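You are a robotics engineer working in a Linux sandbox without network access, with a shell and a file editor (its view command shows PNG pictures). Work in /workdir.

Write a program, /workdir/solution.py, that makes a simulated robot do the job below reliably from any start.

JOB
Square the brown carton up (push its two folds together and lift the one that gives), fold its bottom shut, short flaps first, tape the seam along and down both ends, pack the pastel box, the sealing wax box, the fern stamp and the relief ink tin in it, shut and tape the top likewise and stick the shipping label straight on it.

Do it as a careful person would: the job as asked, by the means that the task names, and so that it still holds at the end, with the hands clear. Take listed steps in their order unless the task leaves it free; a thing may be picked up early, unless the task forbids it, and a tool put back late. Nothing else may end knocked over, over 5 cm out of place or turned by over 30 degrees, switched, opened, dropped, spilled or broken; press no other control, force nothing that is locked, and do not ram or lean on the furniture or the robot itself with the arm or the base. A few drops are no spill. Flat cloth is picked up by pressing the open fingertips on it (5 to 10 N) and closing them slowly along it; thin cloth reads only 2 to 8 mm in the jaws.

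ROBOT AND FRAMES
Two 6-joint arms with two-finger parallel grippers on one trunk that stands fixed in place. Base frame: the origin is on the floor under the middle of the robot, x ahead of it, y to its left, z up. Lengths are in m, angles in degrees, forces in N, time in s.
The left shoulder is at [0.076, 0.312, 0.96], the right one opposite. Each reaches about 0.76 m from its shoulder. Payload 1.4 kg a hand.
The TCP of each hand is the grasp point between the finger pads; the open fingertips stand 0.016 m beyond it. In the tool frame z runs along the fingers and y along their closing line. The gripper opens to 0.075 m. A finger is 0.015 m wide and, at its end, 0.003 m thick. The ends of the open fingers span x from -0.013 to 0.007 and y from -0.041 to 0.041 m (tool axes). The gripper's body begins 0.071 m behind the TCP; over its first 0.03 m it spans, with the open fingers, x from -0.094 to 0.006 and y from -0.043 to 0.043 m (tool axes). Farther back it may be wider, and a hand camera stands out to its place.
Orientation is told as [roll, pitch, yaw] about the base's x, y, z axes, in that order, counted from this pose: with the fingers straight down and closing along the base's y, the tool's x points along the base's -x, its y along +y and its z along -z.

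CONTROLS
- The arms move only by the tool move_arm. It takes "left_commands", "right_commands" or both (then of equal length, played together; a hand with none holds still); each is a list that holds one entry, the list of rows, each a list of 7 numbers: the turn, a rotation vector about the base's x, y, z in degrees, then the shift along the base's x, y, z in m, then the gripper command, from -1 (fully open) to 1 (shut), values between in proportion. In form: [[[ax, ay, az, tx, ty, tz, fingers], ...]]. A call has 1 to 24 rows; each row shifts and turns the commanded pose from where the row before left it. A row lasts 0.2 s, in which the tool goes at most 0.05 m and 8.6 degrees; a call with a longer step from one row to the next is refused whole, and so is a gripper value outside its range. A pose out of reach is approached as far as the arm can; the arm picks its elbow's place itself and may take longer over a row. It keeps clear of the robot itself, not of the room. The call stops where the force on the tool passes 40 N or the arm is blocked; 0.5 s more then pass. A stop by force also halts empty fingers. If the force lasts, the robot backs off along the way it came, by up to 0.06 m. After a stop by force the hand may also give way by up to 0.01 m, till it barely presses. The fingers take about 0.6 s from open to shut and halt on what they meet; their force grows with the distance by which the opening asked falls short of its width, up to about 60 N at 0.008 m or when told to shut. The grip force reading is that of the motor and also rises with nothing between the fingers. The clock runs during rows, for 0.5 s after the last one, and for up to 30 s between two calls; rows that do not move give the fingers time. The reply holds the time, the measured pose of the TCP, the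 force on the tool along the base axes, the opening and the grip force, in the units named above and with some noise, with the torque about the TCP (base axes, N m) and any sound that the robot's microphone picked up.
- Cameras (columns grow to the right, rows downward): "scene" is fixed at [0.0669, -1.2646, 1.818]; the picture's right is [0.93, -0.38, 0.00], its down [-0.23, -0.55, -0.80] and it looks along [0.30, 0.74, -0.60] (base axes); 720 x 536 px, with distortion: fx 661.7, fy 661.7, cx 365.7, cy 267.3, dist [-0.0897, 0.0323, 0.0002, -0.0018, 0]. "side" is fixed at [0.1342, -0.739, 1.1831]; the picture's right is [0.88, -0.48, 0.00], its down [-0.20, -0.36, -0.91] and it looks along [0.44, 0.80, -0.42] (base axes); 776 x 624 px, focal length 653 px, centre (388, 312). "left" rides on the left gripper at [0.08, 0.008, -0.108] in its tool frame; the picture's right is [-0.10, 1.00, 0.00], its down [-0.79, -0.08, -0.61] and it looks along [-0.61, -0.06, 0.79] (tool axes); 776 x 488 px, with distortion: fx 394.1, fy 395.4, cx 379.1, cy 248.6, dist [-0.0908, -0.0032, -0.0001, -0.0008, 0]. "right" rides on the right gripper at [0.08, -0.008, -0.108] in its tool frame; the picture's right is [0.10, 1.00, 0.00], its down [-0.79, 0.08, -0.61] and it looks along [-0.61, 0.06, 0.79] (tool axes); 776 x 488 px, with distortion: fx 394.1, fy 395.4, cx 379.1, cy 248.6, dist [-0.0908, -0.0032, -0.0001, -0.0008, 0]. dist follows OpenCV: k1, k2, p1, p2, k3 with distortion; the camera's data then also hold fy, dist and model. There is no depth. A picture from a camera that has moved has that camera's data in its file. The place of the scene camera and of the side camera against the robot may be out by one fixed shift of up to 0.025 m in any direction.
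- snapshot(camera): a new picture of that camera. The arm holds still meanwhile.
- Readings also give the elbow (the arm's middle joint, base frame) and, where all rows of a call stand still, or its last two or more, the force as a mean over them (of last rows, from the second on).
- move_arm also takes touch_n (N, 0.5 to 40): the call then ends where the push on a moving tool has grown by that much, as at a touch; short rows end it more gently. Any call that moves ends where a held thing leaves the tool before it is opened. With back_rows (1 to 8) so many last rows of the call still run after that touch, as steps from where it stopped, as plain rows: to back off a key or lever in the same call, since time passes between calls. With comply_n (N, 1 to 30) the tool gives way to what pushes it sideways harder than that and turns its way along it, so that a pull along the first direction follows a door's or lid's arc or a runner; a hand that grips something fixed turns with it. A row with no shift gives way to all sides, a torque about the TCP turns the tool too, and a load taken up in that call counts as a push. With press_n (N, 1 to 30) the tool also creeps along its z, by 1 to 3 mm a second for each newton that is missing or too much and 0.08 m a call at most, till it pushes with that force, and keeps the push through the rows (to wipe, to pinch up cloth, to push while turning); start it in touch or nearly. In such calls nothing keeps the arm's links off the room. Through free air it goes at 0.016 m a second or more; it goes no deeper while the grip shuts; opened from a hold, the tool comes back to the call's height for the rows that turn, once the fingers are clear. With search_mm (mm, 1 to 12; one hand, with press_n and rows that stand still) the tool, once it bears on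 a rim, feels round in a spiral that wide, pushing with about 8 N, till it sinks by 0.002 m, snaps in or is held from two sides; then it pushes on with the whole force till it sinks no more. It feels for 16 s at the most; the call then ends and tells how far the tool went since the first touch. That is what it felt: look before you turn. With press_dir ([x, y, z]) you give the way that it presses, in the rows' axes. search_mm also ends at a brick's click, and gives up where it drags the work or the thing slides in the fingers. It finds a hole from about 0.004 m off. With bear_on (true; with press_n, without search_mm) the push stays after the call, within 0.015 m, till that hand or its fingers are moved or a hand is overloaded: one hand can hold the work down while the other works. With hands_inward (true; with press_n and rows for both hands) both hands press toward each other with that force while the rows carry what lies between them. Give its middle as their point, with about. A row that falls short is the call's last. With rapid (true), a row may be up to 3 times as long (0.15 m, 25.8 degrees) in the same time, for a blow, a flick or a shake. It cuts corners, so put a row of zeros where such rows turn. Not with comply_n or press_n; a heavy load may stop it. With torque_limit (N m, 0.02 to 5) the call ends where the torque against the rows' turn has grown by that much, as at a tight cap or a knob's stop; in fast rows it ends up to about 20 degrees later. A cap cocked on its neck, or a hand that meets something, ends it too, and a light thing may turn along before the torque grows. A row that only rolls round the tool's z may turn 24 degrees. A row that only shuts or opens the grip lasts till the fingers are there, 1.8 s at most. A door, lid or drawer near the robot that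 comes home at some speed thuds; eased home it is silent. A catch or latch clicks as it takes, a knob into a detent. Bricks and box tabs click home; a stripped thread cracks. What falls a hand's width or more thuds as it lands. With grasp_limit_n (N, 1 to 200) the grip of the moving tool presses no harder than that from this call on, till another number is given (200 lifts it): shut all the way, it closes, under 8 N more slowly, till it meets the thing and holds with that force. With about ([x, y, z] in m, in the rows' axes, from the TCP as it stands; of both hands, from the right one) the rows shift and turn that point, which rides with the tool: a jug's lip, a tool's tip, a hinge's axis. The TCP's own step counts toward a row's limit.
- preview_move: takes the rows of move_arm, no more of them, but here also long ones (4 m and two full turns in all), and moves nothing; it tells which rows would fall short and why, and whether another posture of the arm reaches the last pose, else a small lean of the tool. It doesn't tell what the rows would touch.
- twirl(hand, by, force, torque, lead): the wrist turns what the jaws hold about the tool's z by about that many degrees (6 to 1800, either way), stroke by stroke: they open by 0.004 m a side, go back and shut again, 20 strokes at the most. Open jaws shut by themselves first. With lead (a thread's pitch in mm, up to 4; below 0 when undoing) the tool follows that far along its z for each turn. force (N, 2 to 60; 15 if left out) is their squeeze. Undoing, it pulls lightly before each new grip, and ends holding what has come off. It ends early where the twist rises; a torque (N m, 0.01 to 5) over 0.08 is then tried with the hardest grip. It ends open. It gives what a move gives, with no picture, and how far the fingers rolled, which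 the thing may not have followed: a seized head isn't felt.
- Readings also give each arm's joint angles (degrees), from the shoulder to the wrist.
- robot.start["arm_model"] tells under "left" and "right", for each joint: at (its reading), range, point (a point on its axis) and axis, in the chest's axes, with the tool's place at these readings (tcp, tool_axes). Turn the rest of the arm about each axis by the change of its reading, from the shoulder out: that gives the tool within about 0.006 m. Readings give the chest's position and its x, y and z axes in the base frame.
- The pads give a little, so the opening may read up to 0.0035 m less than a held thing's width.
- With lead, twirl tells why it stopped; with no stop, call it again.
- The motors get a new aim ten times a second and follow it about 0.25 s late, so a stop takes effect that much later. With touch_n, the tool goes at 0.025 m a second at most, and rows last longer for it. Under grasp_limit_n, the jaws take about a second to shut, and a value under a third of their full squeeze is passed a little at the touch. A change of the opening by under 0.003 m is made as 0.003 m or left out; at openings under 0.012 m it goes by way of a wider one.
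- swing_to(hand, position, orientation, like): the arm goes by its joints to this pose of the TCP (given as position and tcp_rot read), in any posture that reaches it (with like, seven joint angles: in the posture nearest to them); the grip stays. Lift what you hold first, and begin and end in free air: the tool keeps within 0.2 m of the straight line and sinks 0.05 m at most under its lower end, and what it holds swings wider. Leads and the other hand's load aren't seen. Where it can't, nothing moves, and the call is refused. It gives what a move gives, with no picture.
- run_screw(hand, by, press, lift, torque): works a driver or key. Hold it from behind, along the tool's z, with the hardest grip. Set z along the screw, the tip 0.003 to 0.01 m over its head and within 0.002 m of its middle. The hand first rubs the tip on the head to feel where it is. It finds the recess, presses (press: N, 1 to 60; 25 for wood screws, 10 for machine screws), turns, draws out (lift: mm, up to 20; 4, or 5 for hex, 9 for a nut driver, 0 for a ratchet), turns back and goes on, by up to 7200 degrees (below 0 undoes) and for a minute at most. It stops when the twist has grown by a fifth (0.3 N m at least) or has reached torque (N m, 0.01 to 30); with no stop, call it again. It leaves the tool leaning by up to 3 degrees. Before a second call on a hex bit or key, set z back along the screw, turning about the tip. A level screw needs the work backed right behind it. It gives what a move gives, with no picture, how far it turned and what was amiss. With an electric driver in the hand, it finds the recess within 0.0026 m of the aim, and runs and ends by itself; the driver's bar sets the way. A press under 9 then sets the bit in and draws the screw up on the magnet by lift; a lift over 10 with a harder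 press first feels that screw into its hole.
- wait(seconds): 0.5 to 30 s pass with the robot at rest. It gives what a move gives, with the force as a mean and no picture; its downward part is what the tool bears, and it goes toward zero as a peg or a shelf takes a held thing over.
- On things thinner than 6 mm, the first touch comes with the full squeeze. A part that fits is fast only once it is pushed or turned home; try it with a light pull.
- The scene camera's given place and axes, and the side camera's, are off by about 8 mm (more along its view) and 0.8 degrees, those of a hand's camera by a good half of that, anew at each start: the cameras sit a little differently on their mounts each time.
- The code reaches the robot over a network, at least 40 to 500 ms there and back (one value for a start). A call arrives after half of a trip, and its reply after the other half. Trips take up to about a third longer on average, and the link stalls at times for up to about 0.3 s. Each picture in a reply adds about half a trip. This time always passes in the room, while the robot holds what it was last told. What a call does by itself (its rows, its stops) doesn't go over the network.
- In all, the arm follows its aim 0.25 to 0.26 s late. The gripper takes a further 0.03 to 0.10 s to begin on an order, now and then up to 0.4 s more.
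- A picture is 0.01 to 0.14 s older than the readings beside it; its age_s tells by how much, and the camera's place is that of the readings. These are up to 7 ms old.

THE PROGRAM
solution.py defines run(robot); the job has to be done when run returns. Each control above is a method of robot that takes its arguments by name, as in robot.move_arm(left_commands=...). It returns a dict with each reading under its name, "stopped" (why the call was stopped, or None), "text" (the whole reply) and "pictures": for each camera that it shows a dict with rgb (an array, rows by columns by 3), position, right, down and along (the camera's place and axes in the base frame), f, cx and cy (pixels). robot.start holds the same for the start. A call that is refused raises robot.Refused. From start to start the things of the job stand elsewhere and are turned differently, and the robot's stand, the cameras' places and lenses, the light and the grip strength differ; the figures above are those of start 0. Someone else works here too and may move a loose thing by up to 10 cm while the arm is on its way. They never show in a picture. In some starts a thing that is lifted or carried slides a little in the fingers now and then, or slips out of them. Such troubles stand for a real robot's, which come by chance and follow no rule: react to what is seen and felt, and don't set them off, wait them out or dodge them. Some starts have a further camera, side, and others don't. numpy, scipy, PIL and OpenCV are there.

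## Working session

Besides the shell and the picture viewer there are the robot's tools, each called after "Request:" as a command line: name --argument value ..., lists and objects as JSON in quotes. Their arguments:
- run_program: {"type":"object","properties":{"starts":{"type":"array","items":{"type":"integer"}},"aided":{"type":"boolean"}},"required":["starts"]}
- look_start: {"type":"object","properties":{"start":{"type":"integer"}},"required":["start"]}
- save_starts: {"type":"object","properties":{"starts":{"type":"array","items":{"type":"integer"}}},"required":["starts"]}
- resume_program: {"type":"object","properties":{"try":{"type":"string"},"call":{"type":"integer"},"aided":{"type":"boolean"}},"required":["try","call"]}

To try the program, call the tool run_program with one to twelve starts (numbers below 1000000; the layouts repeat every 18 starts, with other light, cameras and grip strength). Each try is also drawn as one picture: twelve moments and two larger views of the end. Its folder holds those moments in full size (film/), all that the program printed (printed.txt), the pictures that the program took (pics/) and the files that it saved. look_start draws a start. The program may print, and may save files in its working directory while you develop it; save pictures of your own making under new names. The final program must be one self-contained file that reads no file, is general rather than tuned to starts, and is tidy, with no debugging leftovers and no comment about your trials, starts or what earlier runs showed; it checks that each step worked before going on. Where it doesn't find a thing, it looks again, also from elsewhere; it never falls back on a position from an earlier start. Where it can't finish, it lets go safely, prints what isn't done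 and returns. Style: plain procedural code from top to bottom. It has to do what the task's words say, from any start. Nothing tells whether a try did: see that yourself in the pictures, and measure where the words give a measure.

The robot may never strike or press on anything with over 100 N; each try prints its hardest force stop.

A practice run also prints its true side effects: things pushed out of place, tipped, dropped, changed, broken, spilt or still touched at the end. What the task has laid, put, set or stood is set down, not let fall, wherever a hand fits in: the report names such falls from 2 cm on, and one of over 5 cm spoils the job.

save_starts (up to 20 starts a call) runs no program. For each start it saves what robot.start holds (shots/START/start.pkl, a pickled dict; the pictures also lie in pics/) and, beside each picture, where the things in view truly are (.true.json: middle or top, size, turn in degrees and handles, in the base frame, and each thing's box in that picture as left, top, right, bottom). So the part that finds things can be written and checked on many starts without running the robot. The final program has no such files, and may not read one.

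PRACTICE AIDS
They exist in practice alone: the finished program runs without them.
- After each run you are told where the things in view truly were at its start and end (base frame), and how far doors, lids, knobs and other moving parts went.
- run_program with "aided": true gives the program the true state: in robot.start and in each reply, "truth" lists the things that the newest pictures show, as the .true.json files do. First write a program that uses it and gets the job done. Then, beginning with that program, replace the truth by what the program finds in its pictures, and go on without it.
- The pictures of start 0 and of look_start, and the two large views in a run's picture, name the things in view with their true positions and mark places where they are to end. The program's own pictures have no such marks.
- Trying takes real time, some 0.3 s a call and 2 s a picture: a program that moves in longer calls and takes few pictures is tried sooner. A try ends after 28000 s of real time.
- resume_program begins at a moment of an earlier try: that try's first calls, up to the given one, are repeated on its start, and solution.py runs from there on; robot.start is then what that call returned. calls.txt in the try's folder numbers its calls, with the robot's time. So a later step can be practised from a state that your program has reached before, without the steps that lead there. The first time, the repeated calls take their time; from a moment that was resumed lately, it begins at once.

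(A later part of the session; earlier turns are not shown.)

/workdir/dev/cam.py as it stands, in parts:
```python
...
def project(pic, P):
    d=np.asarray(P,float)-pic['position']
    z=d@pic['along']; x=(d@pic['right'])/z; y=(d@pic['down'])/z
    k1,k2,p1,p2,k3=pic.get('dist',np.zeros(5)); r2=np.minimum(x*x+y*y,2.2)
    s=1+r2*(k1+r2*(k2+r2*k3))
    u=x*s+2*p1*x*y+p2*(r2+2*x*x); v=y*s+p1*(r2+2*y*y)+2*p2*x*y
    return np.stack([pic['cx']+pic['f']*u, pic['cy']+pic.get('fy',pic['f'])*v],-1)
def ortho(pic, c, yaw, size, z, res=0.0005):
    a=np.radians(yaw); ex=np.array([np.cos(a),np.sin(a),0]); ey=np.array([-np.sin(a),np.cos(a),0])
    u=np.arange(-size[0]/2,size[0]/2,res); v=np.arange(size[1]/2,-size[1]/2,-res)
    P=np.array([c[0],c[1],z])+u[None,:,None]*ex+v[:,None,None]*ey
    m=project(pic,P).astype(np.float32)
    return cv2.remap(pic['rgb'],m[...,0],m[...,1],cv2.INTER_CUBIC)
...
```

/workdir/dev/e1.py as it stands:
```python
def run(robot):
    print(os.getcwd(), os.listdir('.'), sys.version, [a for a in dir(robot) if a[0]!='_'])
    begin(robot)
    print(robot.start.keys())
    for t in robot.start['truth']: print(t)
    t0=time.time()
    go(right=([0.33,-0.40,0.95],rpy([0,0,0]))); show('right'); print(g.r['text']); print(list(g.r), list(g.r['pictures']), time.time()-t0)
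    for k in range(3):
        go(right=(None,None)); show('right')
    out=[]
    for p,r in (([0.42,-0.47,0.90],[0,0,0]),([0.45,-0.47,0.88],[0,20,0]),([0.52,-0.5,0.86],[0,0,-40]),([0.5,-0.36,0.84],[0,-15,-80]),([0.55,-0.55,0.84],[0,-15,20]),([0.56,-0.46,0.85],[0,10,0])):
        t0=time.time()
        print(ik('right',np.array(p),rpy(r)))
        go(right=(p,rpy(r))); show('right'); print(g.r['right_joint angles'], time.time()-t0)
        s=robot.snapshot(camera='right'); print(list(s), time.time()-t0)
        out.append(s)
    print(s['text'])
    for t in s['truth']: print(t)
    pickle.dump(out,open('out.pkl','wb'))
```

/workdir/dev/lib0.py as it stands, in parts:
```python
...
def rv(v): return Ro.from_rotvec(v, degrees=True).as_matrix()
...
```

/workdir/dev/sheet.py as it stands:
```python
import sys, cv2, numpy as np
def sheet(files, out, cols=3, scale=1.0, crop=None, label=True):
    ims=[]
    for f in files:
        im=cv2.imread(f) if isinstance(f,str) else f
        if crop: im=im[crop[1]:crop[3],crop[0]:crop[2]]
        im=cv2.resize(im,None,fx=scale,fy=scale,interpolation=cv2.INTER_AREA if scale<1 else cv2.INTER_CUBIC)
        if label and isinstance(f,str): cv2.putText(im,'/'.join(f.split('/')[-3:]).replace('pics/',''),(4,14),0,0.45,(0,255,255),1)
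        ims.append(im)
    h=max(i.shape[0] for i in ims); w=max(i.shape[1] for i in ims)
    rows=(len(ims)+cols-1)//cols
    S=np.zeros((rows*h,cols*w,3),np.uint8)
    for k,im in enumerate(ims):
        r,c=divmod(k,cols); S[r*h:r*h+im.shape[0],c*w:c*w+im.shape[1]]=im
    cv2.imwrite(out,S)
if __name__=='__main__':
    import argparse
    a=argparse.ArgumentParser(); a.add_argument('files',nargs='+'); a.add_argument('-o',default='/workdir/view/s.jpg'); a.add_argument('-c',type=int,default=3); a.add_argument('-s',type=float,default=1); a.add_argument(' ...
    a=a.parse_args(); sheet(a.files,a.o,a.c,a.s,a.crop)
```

Request:
run_program --starts '[10,6]' --aided true

```text
start 10: the program ran to its end; ended at 40 s after 26 calls; force stops 0; side effects: order stamp is still touched; order ink is still touched; picture: runs/003_start10/film.png
truly, at the start (base frame, m): brown carton middle [0.48, -0.115, 0.722], turned -85.0 degrees; pastel box middle [0.336, 0.211, 0.731], turned 66.0 degrees; brown carton inside top [0.435, -0.118, 0.793], turned -85.0 degrees; sealing wax box middle [0.331, 0.057, 0.73], turned -16.0 degrees; fern stamp middle [0.503, 0.115, 0.732], turned 88.0 degrees; relief ink tin middle [0.415, 0.107, 0.737], turned -91.0 degrees; shipping label middle [0.593, 0.151, 0.795], turned -115.0 degrees; brown carton front bottom flap middle [0.394, -0.122, 0.722], turned to 0.0 degrees (shut 90.0, open 0.0); brown carton left bottom flap middle [0.395, -0.086, 0.728], turned to 0.0 degrees (shut 90.0, open 0.0); brown carton back bottom flap middle [0.405, -0.261, 0.731], turned to 0.0 degrees (shut 90.0, open 0.0); brown carton left wall middle [0.477, -0.08, 0.728], turned to 2.0 degrees (shut 90.0, open 0.0); brown carton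 right bottom flap middle [0.412, -0.296, 0.724], turned to -0.0 degrees (shut 90.0, open 0.0); brown carton back wall middle [0.491, -0.254, 0.731], turned to 178.0 degrees (shut 90.0, open 0.0); brown carton right wall middle [0.494, -0.289, 0.724], turned to 2.0 degrees (shut 90.0, open 0.0); brown carton left top flap middle [0.559, -0.073, 0.728], turned to 0.0 degrees (shut 90.0, open 0.0); brown carton front top flap middle [0.566, -0.107, 0.722], turned to 0.0 degrees (shut 90.0, open 0.0)
truly, at the end (base frame, m): brown carton middle [0.482, -0.103, 0.722], turned -88.0 degrees; pastel box middle [0.336, 0.211, 0.731], turned 66.0 degrees; brown carton inside top [0.437, -0.105, 0.793], turned -88.0 degrees; sealing wax box middle [0.331, 0.057, 0.73], turned -16.0 degrees; fern stamp middle [0.503, 0.123, 0.732], turned 88.0 degrees; relief ink tin middle [0.411, 0.122, 0.737], turned -84.0 degrees; shipping label middle [0.593, 0.151, 0.795], turned -115.0 degrees; brown carton back wall middle [0.488, -0.243, 0.731], turned to 178.0 degrees (shut 90.0, open 0.0); brown carton right wall middle [0.489, -0.278, 0.724], turned to 2.0 degrees (shut 90.0, open 0.0); brown carton left wall middle [0.481, -0.068, 0.728], turned to 2.0 degrees (shut 90.0, open 0.0); brown carton back top flap middle [0.574, -0.239, 0.731], turned to 0.0 degrees (shut 90.0, open 0.0); brown carton right top flap middle [0.571, -0.275, 0.724], turned to 0.0 degrees (shut 90.0, open 0.0); brown carton back bottom flap middle [0.401, -0.246, 0.731], turned to 0.0 degrees (shut 90.0, open 0.0); brown carton right bottom flap middle [0.407, -0.281, 0.724], turned to 0.0 degrees (shut 90.0, open 0.0); brown carton left bottom flap middle [0.398, -0.071, 0.728], turned to 0.0 degrees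 (shut 90.0, open 0.0); label feeder middle [0.628, 0.135, 0.757], turned -115.0 degrees
truly, parts that move: brown carton front bottom flap turns from 90 (shut) to 0 (open) degrees: 0 at the start, 0 to 0 on the way, 0 at the end; brown carton left bottom flap turns from 90 (shut) to 0 (open) degrees: 0 at the start, 0 to 0 on the way, 0 at the end; brown carton back bottom flap turns from 90 (shut) to 0 (open) degrees: 0 at the start, 0 to 0 on the way, 0 at the end; brown carton left wall turns from 90 (shut) to 0 (open) degrees: 2 at the start, 2 to 2 on the way, 2 at the end; brown carton right bottom flap turns from 90 (shut) to 0 (open) degrees: -0 at the start, -0 to -0 on the way, 0 at the end; brown carton back wall turns from 90 (shut) to 0 (open) degrees: 178 at the start, 178 to 178 on the way, 178 at the end; brown carton right wall turns from 90 (shut) to 0 (open) degrees: 2 at the start, 2 to 2 on the way, 2 at the end; brown carton left top flap turns from 90 (shut) to 0 (open) degrees: 0 at the start, 0 to 0 on the way, 0 at the end
9 0.7452] rpy=[ -5.5 -44.4 -78.9] err=[-3.  15.  23.9] [0.  4.  2.2] F=[-8.9, 11.4, 15.9] w=0.0554 gf=0.1 stop=None
 t=17.1 r p=[ 0.4976 -0.3459  0.7488] rpy=[ 34.9 -17.1   4.8] err=[ 1.2  0.5 -7. ] [ 1.  -0.3  0.1] F=[3.1, -1.4, -1.1] w=0.0 gf=40.2 stop=None
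     rw=2 lw=2 bw=178 rbf=0 lbf=0 btf=0 ltf=0 bbf=0 [0.482, -0.103, 0.725] -88.0 2
 t=19.6 l p=[0.467  0.0159 0.7452] rpy=[ -5.5 -44.4 -78.9] err=[-2.9 15.  23.9] [0.  4.  2.2] F=[-9.7, 10.9, 16.2] w=0.0554 gf=0.0 stop=None
 t=19.6 r p=[ 0.4968 -0.3372  0.7794] rpy=[ 34.8 -17.3   4.8] err=[ 1.2 -0.5 -5.4] [ 1.  -0.5  0.1] F=[4.4, -2.3, -2.3] w=0.0 gf=40.8 stop=None
     rw=2 lw=2 bw=178 rbf=0 lbf=0 btf=0 ltf=0 bbf=0 [0.482, -0.103, 0.722] -88.0 0
 t=21.7 l p=[0.467  0.0159 0.7452] rpy=[ -5.5 -44.4 -78.8] err=[-2.9 15.  23.9] [0.  4.  2.3] F=[-8.7, 10.5, 15.2] w=0.0554 gf=0.0 stop=None
 t=21.7 r p=[ 0.4937 -0.3118  0.8196] rpy=[ 34.7 -17.2   5. ] err=[ 0.3  0.2 -3.6] [ 0.9 -0.4  0.3] F=[7.4, -3.4, -1.8] w=0.0 gf=41.0 stop=None
     rw=2 lw=2 bw=178 lbf=0 rbf=0 ltf=0 btf=0 bbf=0 fbf=0 [0.482, -0.103, 0.722] -88.0 0
 t=24.9 l p=[0.467  0.0159 0.7452] rpy=[ -5.5 -44.4 -78.8] err=[-2.9 15.  23.9] [0.  4.  2.3] F=[-9.2, 10.6, 15.9] w=0.0554 gf=0.1 stop=None
 t=24.9 r p=[ 0.4871 -0.2644  0.8488] rpy=[ 34.7 -16.    5. ] err=[-2.2  0.4 -5.8] [0.8 0.8 0.2] F=[4.2, -2.3, -0.5] w=0.0 gf=40.5 stop=None
     lw=2 bw=178 rw=2 lbf=0 ltf=0 bbf=0 btf=0 rbf=0 rtf=0 [0.482, -0.103, 0.722] -88.0 0
 t=27.1 l p=[0.467  0.0158 0.7452] rpy=[ -5.5 -44.3 -78.8] err=[-2.9 14.9 23.9] [0.1 4.  2.3] F=[-9.2, 10.1, 14.8] w=0.0554 gf=0.0 stop=None
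 t=27.1 r p=[ 0.4836 -0.2247  0.8583] rpy=[ 34.5 -15.9   5. ] err=[-2.1 -0.9 -4.4] [0.6 0.9 0.2] F=[5.0, -1.1, -0.6] w=0.0 gf=41.1 stop=None
     lw=2 bw=178 lbf=0 ltf=0 rw=2 bbf=0 btf=0 fbf=0 rbf=0 [0.482, -0.103, 0.722] -88.0 0
 t=29.0 l p=[0.467  0.0158 0.7452] rpy=[ -5.5 -44.3 -78.8] err=[-2.9 14.9 23.9] [0.1 4.  2.3] F=[-9.0, 11.8, 15.6] w=0.0554 gf=0.0 stop=None
 t=29.0 r p=[ 0.4803 -0.1892  0.8539] rpy=[ 34.5 -15.8   5.1] err=[-2.3 -0.2 -4.2] [0.6 1.  0.3] F=[4.2, -0.5, -0.3] w=0.0 gf=40.0 stop=None
     lw=2 lbf=0 bw=178 ltf=0 rw=2 bbf=0 fbf=0 btf=0 ftf=0 [0.482, -0.103, 0.722] -88.0 0
     lw=2 lbf=0 bw=178 ltf=0 rw=2 btf=0 rtf=0 bbf=0 rbf=0 [0.482, -0.103, 0.722] -88.0 0
     lw=2 lbf=0 bw=178 ltf=0 rw=2 btf=0 rtf=0 bbf=0 rbf=0 [0.482, -0.103, 0.722] -88.0 0
     bw=178 rw=2 lw=2 btf=0 rtf=0 bbf=0 rbf=0 lbf=0 [0.482, -0.103, 0.722] -88.0 0
real 1798396363.886848 1798396447.204688

start 6: the program ran to its end; ended at 39 s after 40 calls; force stops 0; side effects: order gun is still touched; picture: runs/003_start6/film.png
truly, at the start (base frame, m): brown carton middle [0.35, -0.126, 0.722], turned -85.0 degrees; pastel box middle [0.328, 0.237, 0.731], turned 166.0 degrees; brown carton inside top [0.305, -0.13, 0.793], turned -85.0 degrees; sealing wax box middle [0.432, 0.056, 0.73], turned -89.0 degrees; fern stamp middle [0.44, 0.165, 0.732], turned 106.0 degrees; relief ink tin middle [0.355, 0.038, 0.737], turned -140.0 degrees; shipping label middle [0.581, 0.16, 0.795], turned -86.0 degrees; brown carton back wall middle [0.362, -0.266, 0.731], turned to 178.0 degrees (shut 90.0, open 0.0); brown carton back top flap middle [0.448, -0.258, 0.731], turned to 0.0 degrees (shut 90.0, open 0.0); brown carton front top flap middle [0.436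, -0.119, 0.722], turned to 0.0 degrees (shut 90.0, open 0.0); brown carton left wall middle [0.346, -0.091, 0.728], turned to 2.0 degrees (shut 90.0, open 0.0); brown carton left top flap middle [0.429, -0.084, 0.728], turned to 0.0 degrees (shut 90.0, open 0.0); brown carton right wall middle [0.365, -0.301, 0.724], turned to 2.0 degrees (shut 90.0, open 0.0); brown carton right top flap middle [0.447, -0.293, 0.724], turned to -0.0 degrees (shut 90.0, open 0.0); brown carton back bottom flap middle [0.276, -0.273, 0.731], turned to 0.0 degrees (shut 90.0, open 0.0); brown carton front bottom flap middle [0.264, -0.134, 0.722], turned to 0.0 degrees (shut 90.0, open 0.0)
truly, at the end (base frame, m): brown carton middle [0.349, -0.125, 0.722], turned -85.0 degrees; pastel box middle [0.328, 0.237, 0.731], turned 166.0 degrees; brown carton inside top [0.305, -0.129, 0.793], turned -85.0 degrees; sealing wax box middle [0.432, 0.056, 0.73], turned -89.0 degrees; fern stamp middle [0.44, 0.165, 0.732], turned 106.0 degrees; relief ink tin middle [0.355, 0.038, 0.737], turned -140.0 degrees; shipping label middle [0.581, 0.16, 0.795], turned -86.0 degrees; red tape gun middle [0.318, -0.417, 0.92], turned 0.0 degrees; brown carton right bottom flap middle [0.283, -0.307, 0.724], turned to -0.0 degrees (shut 90.0, open 0.0); brown carton back bottom flap middle [0.276, -0.272, 0.731], turned to 0.0 degrees (shut 90.0, open 0.0); brown carton right wall middle [0.365, -0.3, 0.724], turned to 2.0 degrees (shut 90.0, open 0.0); brown carton back wall middle [0.362, -0.265, 0.731], turned to 178.0 degrees (shut 90.0, open 0.0); brown carton right top flap middle [0.447, -0.292, 0.724], turned to -0.0 degrees (shut 90.0, open 0.0); label feeder middle [0.619, 0.163, 0.757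], turned -86.0 degrees; brown carton back top flap middle [0.448, -0.257, 0.731], turned to 0.0 degrees (shut 90.0, open 0.0); brown carton left wall middle [0.346, -0.09, 0.728], turned to 2.0 degrees (shut 90.0, open 0.0)
truly, parts that move: brown carton back wall turns from 90 (shut) to 0 (open) degrees: 178 at the start, 178 to 178 on the way, 178 at the end; brown carton back top flap turns from 90 (shut) to 0 (open) degrees: 0 at the start, 0 to 0 on the way, 0 at the end; brown carton front top flap turns from 90 (shut) to 0 (open) degrees: 0 at the start, 0 to 0 on the way, 0 at the end; brown carton left wall turns from 90 (shut) to 0 (open) degrees: 2 at the start, 2 to 2 on the way, 2 at the end; brown carton left top flap turns from 90 (shut) to 0 (open) degrees: 0 at the start, 0 to 0 on the way, 0 at the end; brown carton right wall turns from 90 (shut) to 0 (open) degrees: 2 at the start, 2 to 2 on the way, 2 at the end; brown carton right top flap turns from 90 (shut) to 0 (open) degrees: -0 at the start, -0 to -0 on the way, -0 at the end; brown carton back bottom flap turns from 90 (shut) to 0 (open) degrees: 0 at the start, 0 to 0 on the way, 0 at the end
608, 121.31  ,  32.9793,  26.7097]), np.float64(-0.0258885490862385))
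 t=18.5 r p=[ 0.383  -0.4272  0.9972] rpy=[ 55.4   1.6 -32.9] err=[-117.2  -10.2  -37.5] [-23.2 -38.2  16.3] F=[-3.5, 2.4, -6.0] w=0.0218 gf=55.1 stop=None
{'name': 'red tape gun', 'centre': [0.455, -0.425, 0.98], 'size': [0.307, 0.125, 0.058], 'yaw': -2.0, 'tilt': 62, 'foot_top_z': [0.863, 1.098], 'handles': [[0.362, -0.43, 0.999]]}
 t=21.3 r p=[ 0.3833 -0.4273  0.9416] rpy=[ 55.3   1.1 -32.8] err=[-116.9  -10.3  -33.1] [-23.5 -38.5  16.5] F=[0.2, -0.9, -2.1] w=0.0218 gf=55.0 stop=None
 t=22.6 r p=[ 0.3836 -0.4279  0.9217] rpy=[ 55.3   1.2 -32.8] err=[-116.6  -10.9  -33. ] [-23.5 -38.5  16.5] F=[0.0, -0.7, -2.4] w=0.0218 gf=54.9 stop=None
 t=23.9 r p=[ 0.3836 -0.4279  0.9022] rpy=[ 55.3   1.2 -32.8] err=[-116.6  -10.9  -32.5] [-23.5 -38.5  16.5] F=[-0.1, -0.3, -2.4] w=0.0218 gf=55.2 stop=None
 t=25.1 r p=[ 0.3831 -0.4279  0.8827] rpy=[ 55.3   1.2 -32.8] err=[-117.1  -10.9  -32. ] [-23.5 -38.5  16.5] F=[0.0, -0.6, -2.7] w=0.0218 gf=55.0 stop=None
 t=26.5 r p=[ 0.3835 -0.4271  0.8622] rpy=[ 55.2   1.2 -32.8] err=[-116.7  -10.1  -32.5] [-23.5 -38.4  16.5] F=[0.5, -0.7, -2.8] w=0.0218 gf=55.3 stop=None
{'name': 'red tape gun', 'centre': [0.457, -0.422, 0.846], 'size': [0.307, 0.125, 0.058], 'yaw': -3.0, 'tilt': 61, 'foot_top_z': [0.729, 0.963], 'handles': [[0.364, -0.427, 0.864]]}
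 t=28.7 r p=[ 0.3551 -0.424   0.8518] rpy=[ 55.6   2.  -32.5] err=[-115.1   -7.   -42.9] [-22.6 -38.1  16.6] F=[2.1, -3.0, -5.2] w=0.0218 gf=54.8 stop=None
 t=30.0 r p=[ 0.3265 -0.4249  0.8537] rpy=[ 55.8   1.5 -32.2] err=[-113.7   -7.9  -41. ] [-22.7 -38.7  16.8] F=[2.4, -3.1, -5.9] w=0.0218 gf=55.3 stop=None
 t=31.5 r p=[ 0.2969 -0.4268  0.8546] rpy=[ 55.9   1.  -32. ] err=[-113.3   -9.8  -40.1] [-22.9 -39.2  17. ] F=[0.3, 0.8, -4.4] w=0.0218 gf=55.4 stop=None
 t=33.0 r p=[ 0.2674 -0.4263  0.8558] rpy=[ 56.    0.5 -31.9] err=[-112.8   -9.3  -38.9] [-23.1 -39.6  17.1] F=[1.6, -2.0, -5.3] w=0.0218 gf=54.9 stop=None
 t=35.5 r p=[ 0.2466 -0.4253  0.895 ] rpy=[ 56.4   0.9 -32. ] err=[-113.6   -8.3  -39.7] [-22.6 -39.5  16.8] F=[0.8, 0.4, -6.1] w=0.0218 gf=54.8 stop=None
 t=37.2 r p=[ 0.2468 -0.4247  0.9329] rpy=[ 56.5   1.  -32. ] err=[-113.4   -7.7  -41.8] [-22.5 -39.5  16.7] F=[1.4, 0.1, -4.8] w=0.0218 gf=55.0 stop=None
 t=38.1 r p=[ 0.247  -0.425   0.9331] rpy=[ 56.5   0.9 -32. ] err=[-113.2   -8.   -81.6] [-22.5 -39.6  16.7] F=[0.3, 1.5, -6.3] w=0.0218 gf=55.6 stop=None
real 1798396363.5028021 1798396479.2038639
```

```bash
cd /workdir; head -24 runs/003_start10/printed.txt | cut -c1-190; head -12 runs/003_start6/printed.txt | cut -c1-220; python3 dev/sheet.py $(ls runs/003_start10/pics/*.png | grep -v 000_ | head -6) -c 3 -s 0.8 -o view/b.jpg;  python3 dev/sheet.py $(ls runs/003_start6/pics/*.png | grep -v 000_| tail -12) -c 3 -s 0.7 -o view/c.jpg
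```

```text
(array([ 25.7232,  52.4375,  95.2393,   5.2611,  52.565 , -49.9538]), np.float64(0.1250161943856652)) (array([-22.3342,  67.617 ,  61.7183,  53.8083,  52.8215, -33.5048]), np.float64(0.04452
 t=3.7 l p=[0.4661 0.0197 0.8529] rpy=[  0.4 -44.6 -84.9] err=[-2.  -1.1  1.6] [ 0.4 -0.2  0.4] F=[-4.2, 1.2, 0.6] w=0.0562 gf=0.1 stop=None
 t=3.7 r p=[ 0.5015 -0.3908  0.8558] rpy=[ 33.1 -17.1   5.2] err=[1.  2.4 3.1] [-0.7 -0.5 -0. ] F=[-8.0, 4.6, -0.4] w=0.0 gf=40.3 stop=None
 t=5.5 l p=[0.4694 0.0206 0.763 ] rpy=[  0.6 -44.9 -85. ] err=[ 1.3 -0.2  6.7] [ 0.1 -0.4  0.4] F=[-0.2, -0.3, 2.4] w=0.0562 gf=0.0 stop=None
 t=5.5 r p=[ 0.5035 -0.3933  0.7663] rpy=[ 33.1 -17.    5.2] err=[ 3.  -0.1  8.6] [-0.7 -0.4 -0. ] F=[-1.9, 0.9, 1.9] w=0.0 gf=40.7 stop=None
 t=9.7 l p=[0.4662 0.0203 0.7442] rpy=[ -1.7 -46.  -83.8] err=[-1.9 -0.5 22.9] [-1.1  1.1 -0. ] F=[-9.7, 6.4, 12.1] w=0.0554 gf=0.1 stop=None
 t=9.7 r p=[ 0.5032 -0.3862  0.7579] rpy=[ 36.1 -17.1   3.8] err=[ 2.7  7.  33.2] [ 2.2 -0.2 -0.5] F=[-6.6, 4.2, 8.9] w=0.0 gf=40.7 stop=None
 t=11.9 l p=[0.4669 0.0159 0.7451] rpy=[ -5.4 -44.5 -78.9] err=[-3.  15.  23.8] [-0.   3.9  2.3] F=[-10.6, 12.7, 14.5] w=0.0554 gf=0.0 stop=None
 t=11.9 r p=[ 0.5073 -0.3682  0.7502] rpy=[ 36.  -18.5   3.5] err=[ 9.   0.1 21.5] [ 2.2 -1.6 -0.8] F=[2.5, -3.9, 7.0] w=0.0 gf=40.3 stop=None
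     rw=2 lw=2 bw=178 rbf=-0 ltf=0 btf=0 lbf=0 bbf=0 [0.48, -0.115, 0.722] -85.0 0
 t=14.5 l p=[0.467  0.0159 0.7451] rpy=[ -5.4 -44.5 -78.9] err=[-2.9 15.  23.8] [-0.   3.9  2.3] F=[-8.7, 11.9, 16.1] w=0.0554 gf=0.0 stop=None
 t=14.5 r p=[ 0.5059 -0.3592  0.747 ] rpy=[ 34.5 -18.9   4.2] err=[ 8.7 -4.  14.6] [ 0.8 -2.1 -0.6] F=[4.0, -5.7, 3.3] w=0.0 gf=41.0 stop=None
     rw=2 bw=178 lw=2 rbf=0 ltf=0 btf=0 lbf=0 bbf=0 [0.479, -0.112, 0.725] -85.0 2
 t=15.8 l p=[0.467  0.0159 0.7452] rpy=[ -5.4 -44.5 -78.9] err=[-2.9 15.  23.9] [-0.   3.9  2.3] F=[-9.0, 12.0, 16.9] w=0.0554 gf=0.0 stop=None
 t=15.8 r p=[ 0.5012 -0.3535  0.7477] rpy=[ 34.9 -18.    4.3] err=[ 4.4 -2.9  5.9] [ 1.1 -1.2 -0.4] F=[5.3, -4.3, 0.2] w=0.0 gf=40.6 stop=None
     rw=2 lw=2 bw=178 rbf=0 ltf=0 lbf=0 btf=0 bbf=0 [0.481, -0.106, 0.725] -87.0 2
 t=17.1 l p=[0.4669 0.0159 0.7452] rpy=[ -5.5 -44.4 -78.9] err=[-3.  15.  23.9] [0.  4.  2.2] F=[-8.9, 11.4, 15.9] w=0.0554 gf=0.1 stop=None
 t=17.1 r p=[ 0.4976 -0.3459  0.7488] rpy=[ 34.9 -17.1   4.8] err=[ 1.2  0.5 -7. ] [ 1.  -0.3  0.1] F=[3.1, -1.4, -1.1] w=0.0 gf=40.2 stop=None
     rw=2 lw=2 bw=178 rbf=0 lbf=0 btf=0 ltf=0 bbf=0 [0.482, -0.103, 0.725] -88.0 2
 t=19.6 l p=[0.467  0.0159 0.7452] rpy=[ -5.5 -44.4 -78.9] err=[-2.9 15.  23.9] [0.  4.  2.2] F=[-9.7, 10.9, 16.2] w=0.0554 gf=0.0 stop=None
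 t=19.6 r p=[ 0.4968 -0.3372  0.7794] rpy=[ 34.8 -17.3   4.8] err=[ 1.2 -0.5 -5.4] [ 1.  -0.5  0.1] F=[4.4, -2.3, -2.3] w=0.0 gf=40.8 stop=None
     rw=2 lw=2 bw=178 rbf=0 lbf=0 btf=0 ltf=0 bbf=0 [0.482, -0.103, 0.722] -88.0 0
 t=21.7 l p=[0.467  0.0159 0.7452] rpy=[ -5.5 -44.4 -78.8] err=[-2.9 15.  23.9] [0.  4.  2.3] F=[-8.7, 10.5, 15.2] w=0.0554 gf=0.0 stop=None
 t=21.7 r p=[ 0.4937 -0.3118  0.8196] rpy=[ 34.7 -17.2   5. ] err=[ 0.3  0.2 -3.6] [ 0.9 -0.4  0.3] F=[7.4, -3.4, -1.8] w=0.0 gf=41.0 stop=None
{'name': 'red tape gun', 'centre': [0.439, -0.432, 0.749], 'size': [0.307, 0.125, 0.058], 'yaw': 6.0, 'tilt': 0, 'foot_top_z': [0.72, 0.778], 'handles': [[0.348, -0.46, 0.749]]}
 t=5.2 r p=[ 0.3274 -0.4625  0.8023] rpy=[  0.3 -35.    5.8] err=[ 2.4 -0.1  4.7] [-0.3  0.1 -0.3] F=[0.4, -1.0, 1.3] w=0.075 gf=0.0 stop=None
 t=8.0 r p=[ 0.368  -0.4566  0.7458] rpy=[ -0.1 -34.8   6. ] err=[-3.6  2.4  0.6] [0.5 0.3 0.1] F=[-2.8, 0.4, 1.7] w=0.075 gf=0.0 stop=None
 t=10.7 r p=[ 0.3695 -0.4578  0.7466] rpy=[ -0.2 -35.    6. ] err=[-2.1  1.2  1.4] [0.4 0.1 0.1] F=[-1.9, 1.7, 1.9] w=0.0218 gf=55.4 stop=None
 t=12.7 r p=[ 0.3485 -0.4489  0.8442] rpy=[  2.3 -29.6   4. ] err=[-19.4   9.  -21.8] [ 1.5  5.5 -0.8] F=[-0.1, 0.0, -6.6] w=0.0218 gf=55.2 stop=None
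{'name': 'red tape gun', 'centre': [0.417, -0.422, 0.839], 'size': [0.307, 0.125, 0.058], 'yaw': 6.0, 'tilt': 6, 'foot_top_z': [0.794, 0.884], 'handles': [[0.326, -0.448, 0.848]]}
(array([-45.5662,  43.0766,  75.7559, 107.7867,  16.5958, -31.2326]), np.float64(0.07368311796714294))
 t=17.6 r p=[ 0.3732 -0.4259  0.9953] rpy=[ 56.5  -1.1 -31.7] err=[-15.7  -8.9 -20.8] [-27.5  -2.1   7.8] F=[-2.0, 3.8, -5.1] w=0.0218 gf=55.2 stop=None
(array([-34.158 ,  69.0696,  13.7608, 121.31  ,  32.9793,  26.7097]), np.float64(-0.0258885490862385))
 t=18.5 r p=[ 0.383  -0.4272  0.9972] rpy=[ 55.4   1.6 -32.9] err=[-117.2  -10.2  -37.5] [-23.2 -38.2  16.3] F=[-3.5, 2.4, -6.0] w=0.0218 gf=55.1 stop=None
{'name': 'red tape gun', 'centre': [0.455, -0.425, 0.98], 'size': [0.307, 0.125, 0.058], 'yaw': -2.0, 'tilt': 62, 'foot_top_z': [0.863, 1.098], 'handles': [[0.362, -0.43, 0.999]]}
 t=21.3 r p=[ 0.3833 -0.4273  0.9416] rpy=[ 55.3   1.1 -32.8] err=[-116.9  -10.3  -33.1] [-23.5 -38.5  16.5] F=[0.2, -0.9, -2.1] w=0.0218 gf=55.0 stop=None
```

View /workdir/view/b.jpg

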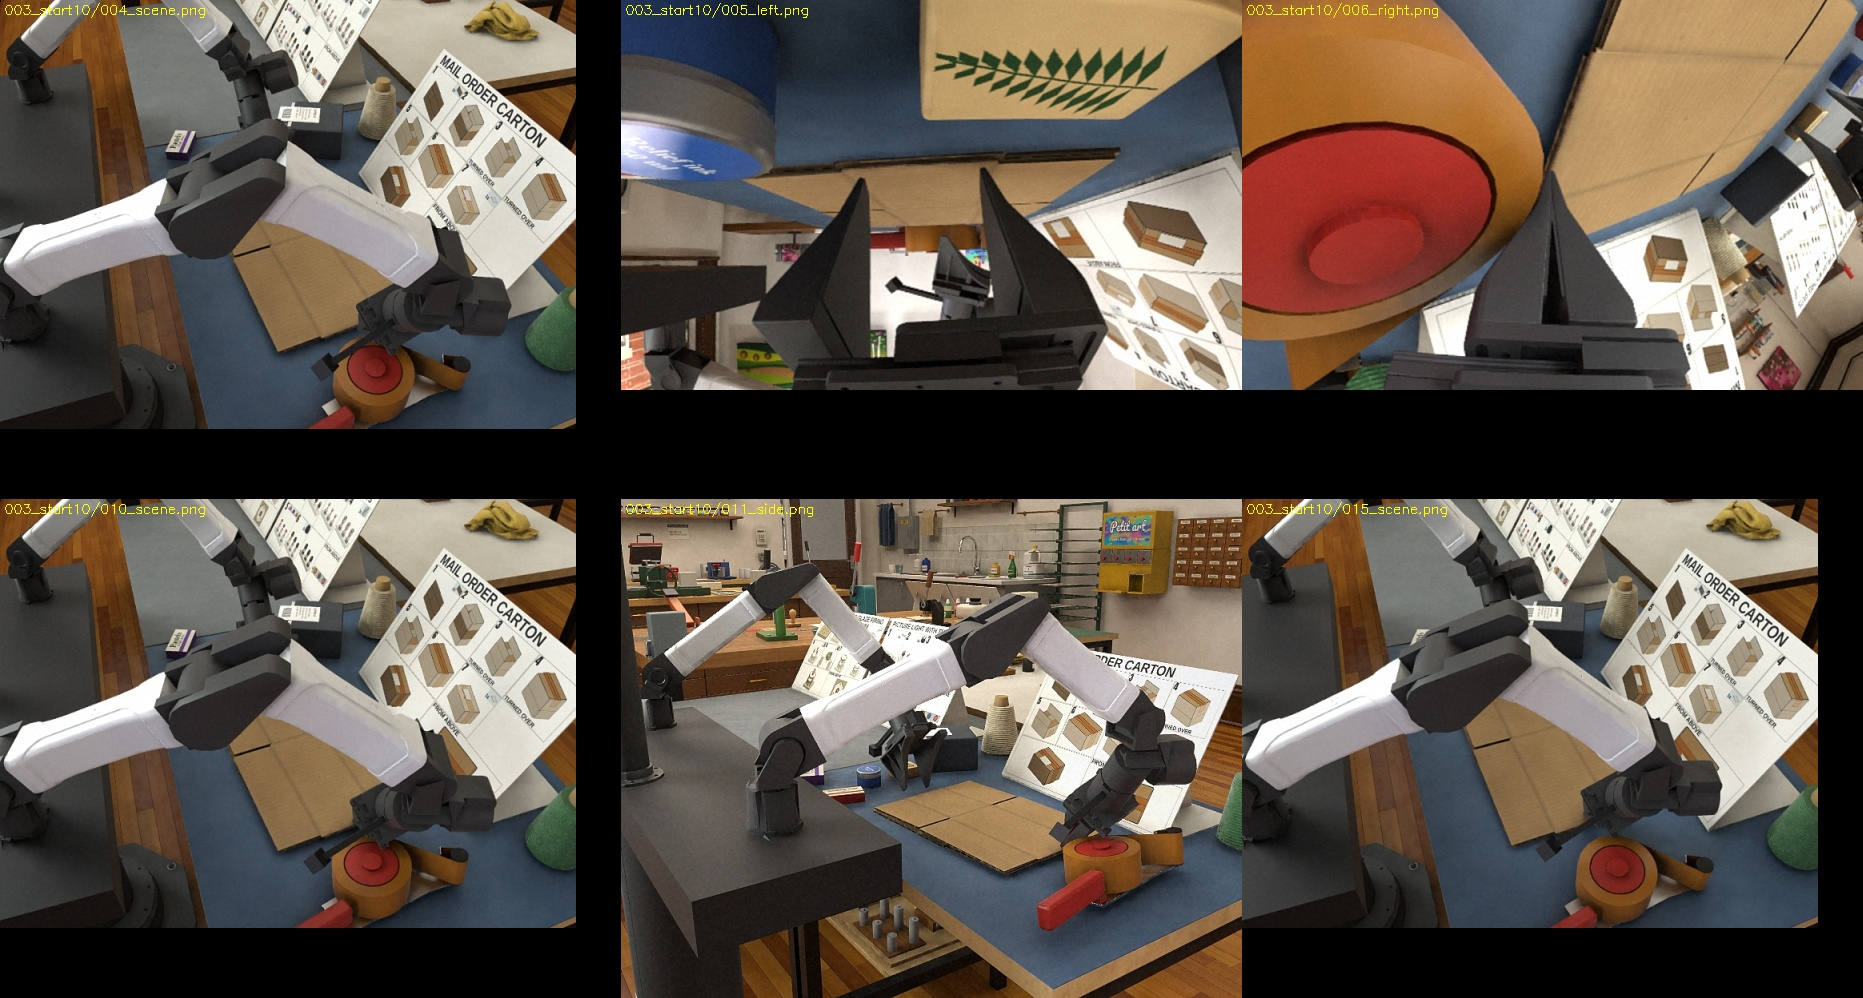

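View /workdir/view/c.jpg

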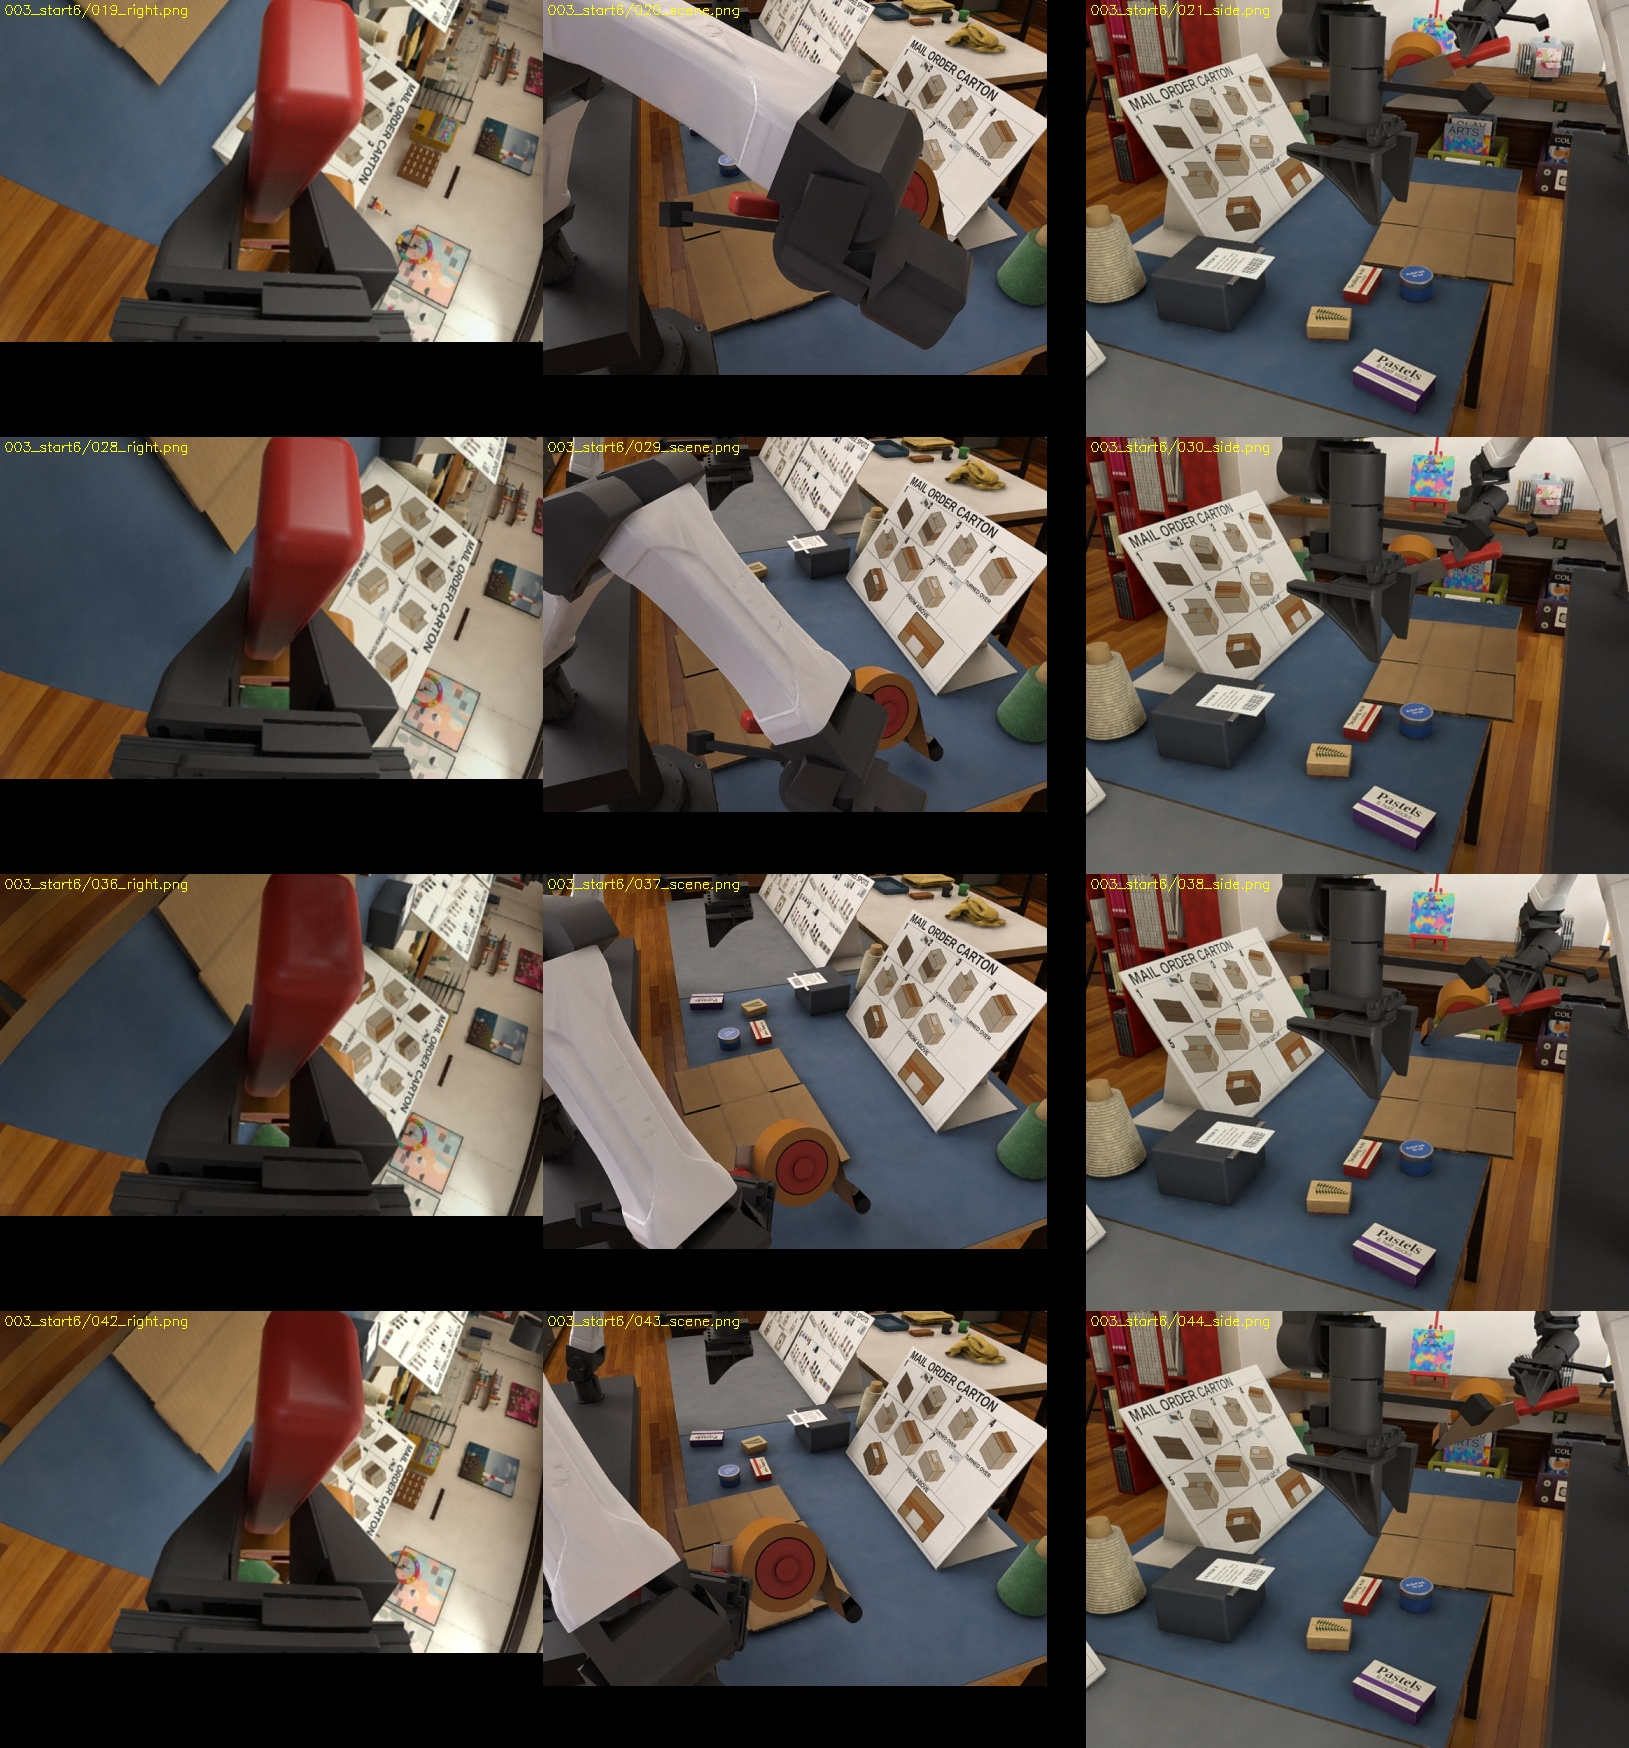

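```bash
cd /workdir; python3 - <<'E'
import sys,pickle,cv2; sys.path.insert(0,'dev')
from cam import *; from sheet import sheet
ims=[]
for s in range(18):
    d=pickle.load(open(f'shots/{s}/start.pkl','rb'))
    res=0.0024; size=(1.15,0.9)
    im=np.ascontiguousarray(ortho(d['pictures']['scene'],(0.55,-0.175),-90,size,0.72,res)[...,::-1])
    for x in np.arange(0.2,1,0.1):
        Y=int((1.0-x)/res); cv2.line(im,(0,Y),(12,Y),(0,255,0),1); cv2.putText(im,f'{x:.1f}',(12,Y+4),0,0.35,(0,255,255))
        for y in np.arange(-0.7,0.4,0.1): cv2.circle(im,(int((0.4-y)/res),Y),1,(0,255,0) if abs(y)>0.01 else (0,0,255),-1)
    cv2.putText(im,str(s),(40,20),0,0.7,(0,255,255),2)
    ims.append(im)
sheet(ims,'view/b.jpg',4)
E
```

```text
(no output)
```

View /workdir/view/b.jpg

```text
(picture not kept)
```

```bash
cd /workdir; cat > dev/truecam.py <<'E'
import sys,pickle,json,itertools; sys.path.insert(0,'/workdir/dev')
from cam import *; from lib0 import *
from scipy.optimize import least_squares
def moved(pic,x):
    R=rv(x[3:6]); return {**pic,'position':pic['position']+x[:3]/1000,'right':R@pic['right'],'down':R@pic['down'],'along':R@pic['along']}
def truecam(s,c):
    d=pickle.load(open(f'/workdir/shots/{s}/start.pkl','rb')); pic=d['pictures'][c]; H,W=pic['rgb'].shape[:2]
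    T=json.load(open(f'/workdir/shots/{s}/pics/000_{c}.true.json'))['things']; O=[]
    for t in T:
        if 'box' in t and 'size' in t and 'centre' in t and 'tin' not in t['name']:
            P=np.array(list(itertools.product((-.5,.5),repeat=3)))*t['size']@rv([0,0,t['yaw']]).T+t['centre']
            b=np.array(t['box'],float); ok=np.array([b[0]>1,b[1]>1,b[2]<W-2,b[3]<H-2])
            O.append((P,b,ok))
    def f(x):
        p=moved(pic,x); r=[x[:3]/10,x[3:]/4]
        for P,b,ok in O:
            u=project(p,P); r.append((np.r_[u.min(0),u.max(0)]+0.5-b)*ok)
        return np.concatenate(r)
    o=least_squares(f,np.zeros(6),loss='soft_l1')
    return d,pic,o.x,len(O),np.sqrt(np.mean(o.fun[6:]**2)) if O else 0
if __name__=='__main__':
  for s in range(18):
    out=f'{s:2d}'
    for c in ('left','right','scene'):
        d,pic,x,n,e=truecam(s,c); out+=f' | {c[0]} n={n} e={e:.1f} '+' '.join(f'{a:5.1f}' for a in x)
    print(out)
E
python3 dev/truecam.py
```

```text
 0 | l n=3 e=9.8   3.9   0.1   5.9  -2.3   0.4  -0.7 | r n=3 e=11.5  -9.3   8.2  -2.2   1.4  -3.0   1.3 | s n=4 e=0.7  -2.1  -5.8   1.9  -0.7   0.2   0.1
 1 | l n=6 e=17.6  -0.9  79.7 -12.6 -12.6  -0.1  -1.3 | r n=5 e=10.2 -43.4   8.4 -21.3   0.1  -6.7  -3.6 | s n=5 e=1.4   0.1  -1.3   0.3  -0.6   0.9   0.3
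 2 | l n=5 e=4.0  -2.3  -3.9 -24.6  -5.7   0.5   8.3 | r n=3 e=10.6  -1.1   5.2  30.9  -3.1  -1.1   0.3 | s n=4 e=0.5  -0.0  -3.5  -0.6  -0.9   1.1  -0.7
 3 | l n=5 e=1.4  -6.9   2.0  -5.0   0.5  -0.3   0.8 | r n=3 e=16.1   1.4   6.1  -0.3  -2.2   0.2   2.4 | s n=4 e=0.5  -6.5  -7.9  -0.0   0.1   0.8   0.1
 4 | l n=5 e=4.3  10.3  67.9   1.4  -4.9   1.4  -8.3 | r n=3 e=2.9  -0.8   1.1  -3.6   1.3  -3.2  -0.9 | s n=4 e=0.7   4.3  25.5  -4.4  -0.4  -0.1  -0.2
 5 | l n=5 e=16.3   2.1 118.5 -39.2 -19.1  -1.8  -3.6 | r n=3 e=1.8  14.2 -12.7  13.5  -2.7   4.6   2.6 | s n=4 e=0.5  -1.3  -6.2   4.0  -0.7   0.1   0.3
 6 | l n=5 e=25.9   8.5  47.9 -13.7  -4.0   0.0  -6.7 | r n=4 e=6.0  14.4  -5.0   2.5  -1.8   1.8   1.2 | s n=4 e=3.7  -3.2  12.8 -10.2   0.4  -0.4   0.6
 7 | l n=5 e=9.0   7.2  37.3   5.5  -4.5  -1.5  -3.4 | r n=3 e=9.0  -3.1   4.3   8.4  -6.4   2.1  -0.4 | s n=4 e=0.5   2.6  -2.0  -0.4  -0.3  -0.7  -0.4
 8 | l n=5 e=10.7  -1.2  -8.2  -5.3  -2.3   2.3   2.0 | r n=3 e=0.8   5.0  -7.1   6.0  -0.8   3.0  -2.0 | s n=4 e=0.6   7.2  -0.9  -1.1  -0.0   0.0  -0.5
 9 | l n=5 e=6.4   4.4  18.6  -7.1  -5.1   1.6   2.1 | r n=4 e=6.0 -12.0  19.5  13.2  -3.3  -0.7  -1.8 | s n=5 e=11.1   7.1  11.3   7.1  -1.4  -0.3   0.2
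10 | l n=5 e=4.7  -2.7  68.7  -7.2  -8.1   2.3  -5.0 | r n=4 e=6.4 -13.2 -16.5 -29.9   1.9   0.4  -0.9 | s n=4 e=2.6  -1.8 -26.0   1.3  -0.8  -0.3  -0.1
11 | l n=5 e=8.1 -36.1  26.7 -50.0  -4.9  -6.5   1.0 | r n=4 e=8.6 -33.7   1.1   0.4   0.3  -6.1  -0.1 | s n=4 e=5.6  -5.3  -9.1   1.7  -0.9  -0.3  -0.4
12 | l n=5 e=2.0 -11.2  -0.2   3.3  -2.5  -0.2   1.4 | r n=4 e=12.1  -7.9  -0.8   3.2  -1.6   1.2  -2.9 | s n=4 e=0.4  -4.4  -3.1   0.6  -0.5   1.5  -0.0
13 | l n=3 e=10.3  -9.0   7.5  11.6   1.9  -2.8  -2.6 | r n=3 e=5.0  -3.7  -5.9   4.0  -0.2  -0.9   1.8 | s n=5 e=8.9  35.6  12.5 -14.1   0.2   0.3  -1.1
14 | l n=6 e=5.4  20.6  43.4   0.1  -3.4   5.3  -6.2 | r n=3 e=1.0   8.1  -1.0   0.4  -1.9   2.0   0.8 | s n=4 e=2.3  -3.1 -24.0   3.2  -1.0   0.3   0.4
15 | l n=6 e=9.5  -2.9  15.4   8.5  -0.5   0.4  -1.4 | r n=5 e=8.8 -27.1  -1.0  -9.7   0.3  -3.8  -0.4 | s n=4 e=2.9 -10.4 -14.3   4.8  -0.9  -2.4  -0.4
16 | l n=5 e=13.2   9.4  40.1  51.2  -3.4  11.6   8.1 | r n=4 e=3.6 -26.8  -2.0 -15.3   1.2  -4.6  -2.9 | s n=4 e=0.5   6.6  14.0  -1.5  -0.8  -0.2   0.3
17 | l n=4 e=8.9   2.8  -9.2  -3.2   1.3  -0.1   1.7 | r n=3 e=10.0  -0.6  -7.4  -0.8  -1.0   1.9  -1.4 | s n=5 e=11.3  11.9  -6.4   1.9  -0.2   0.6  -0.2
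```

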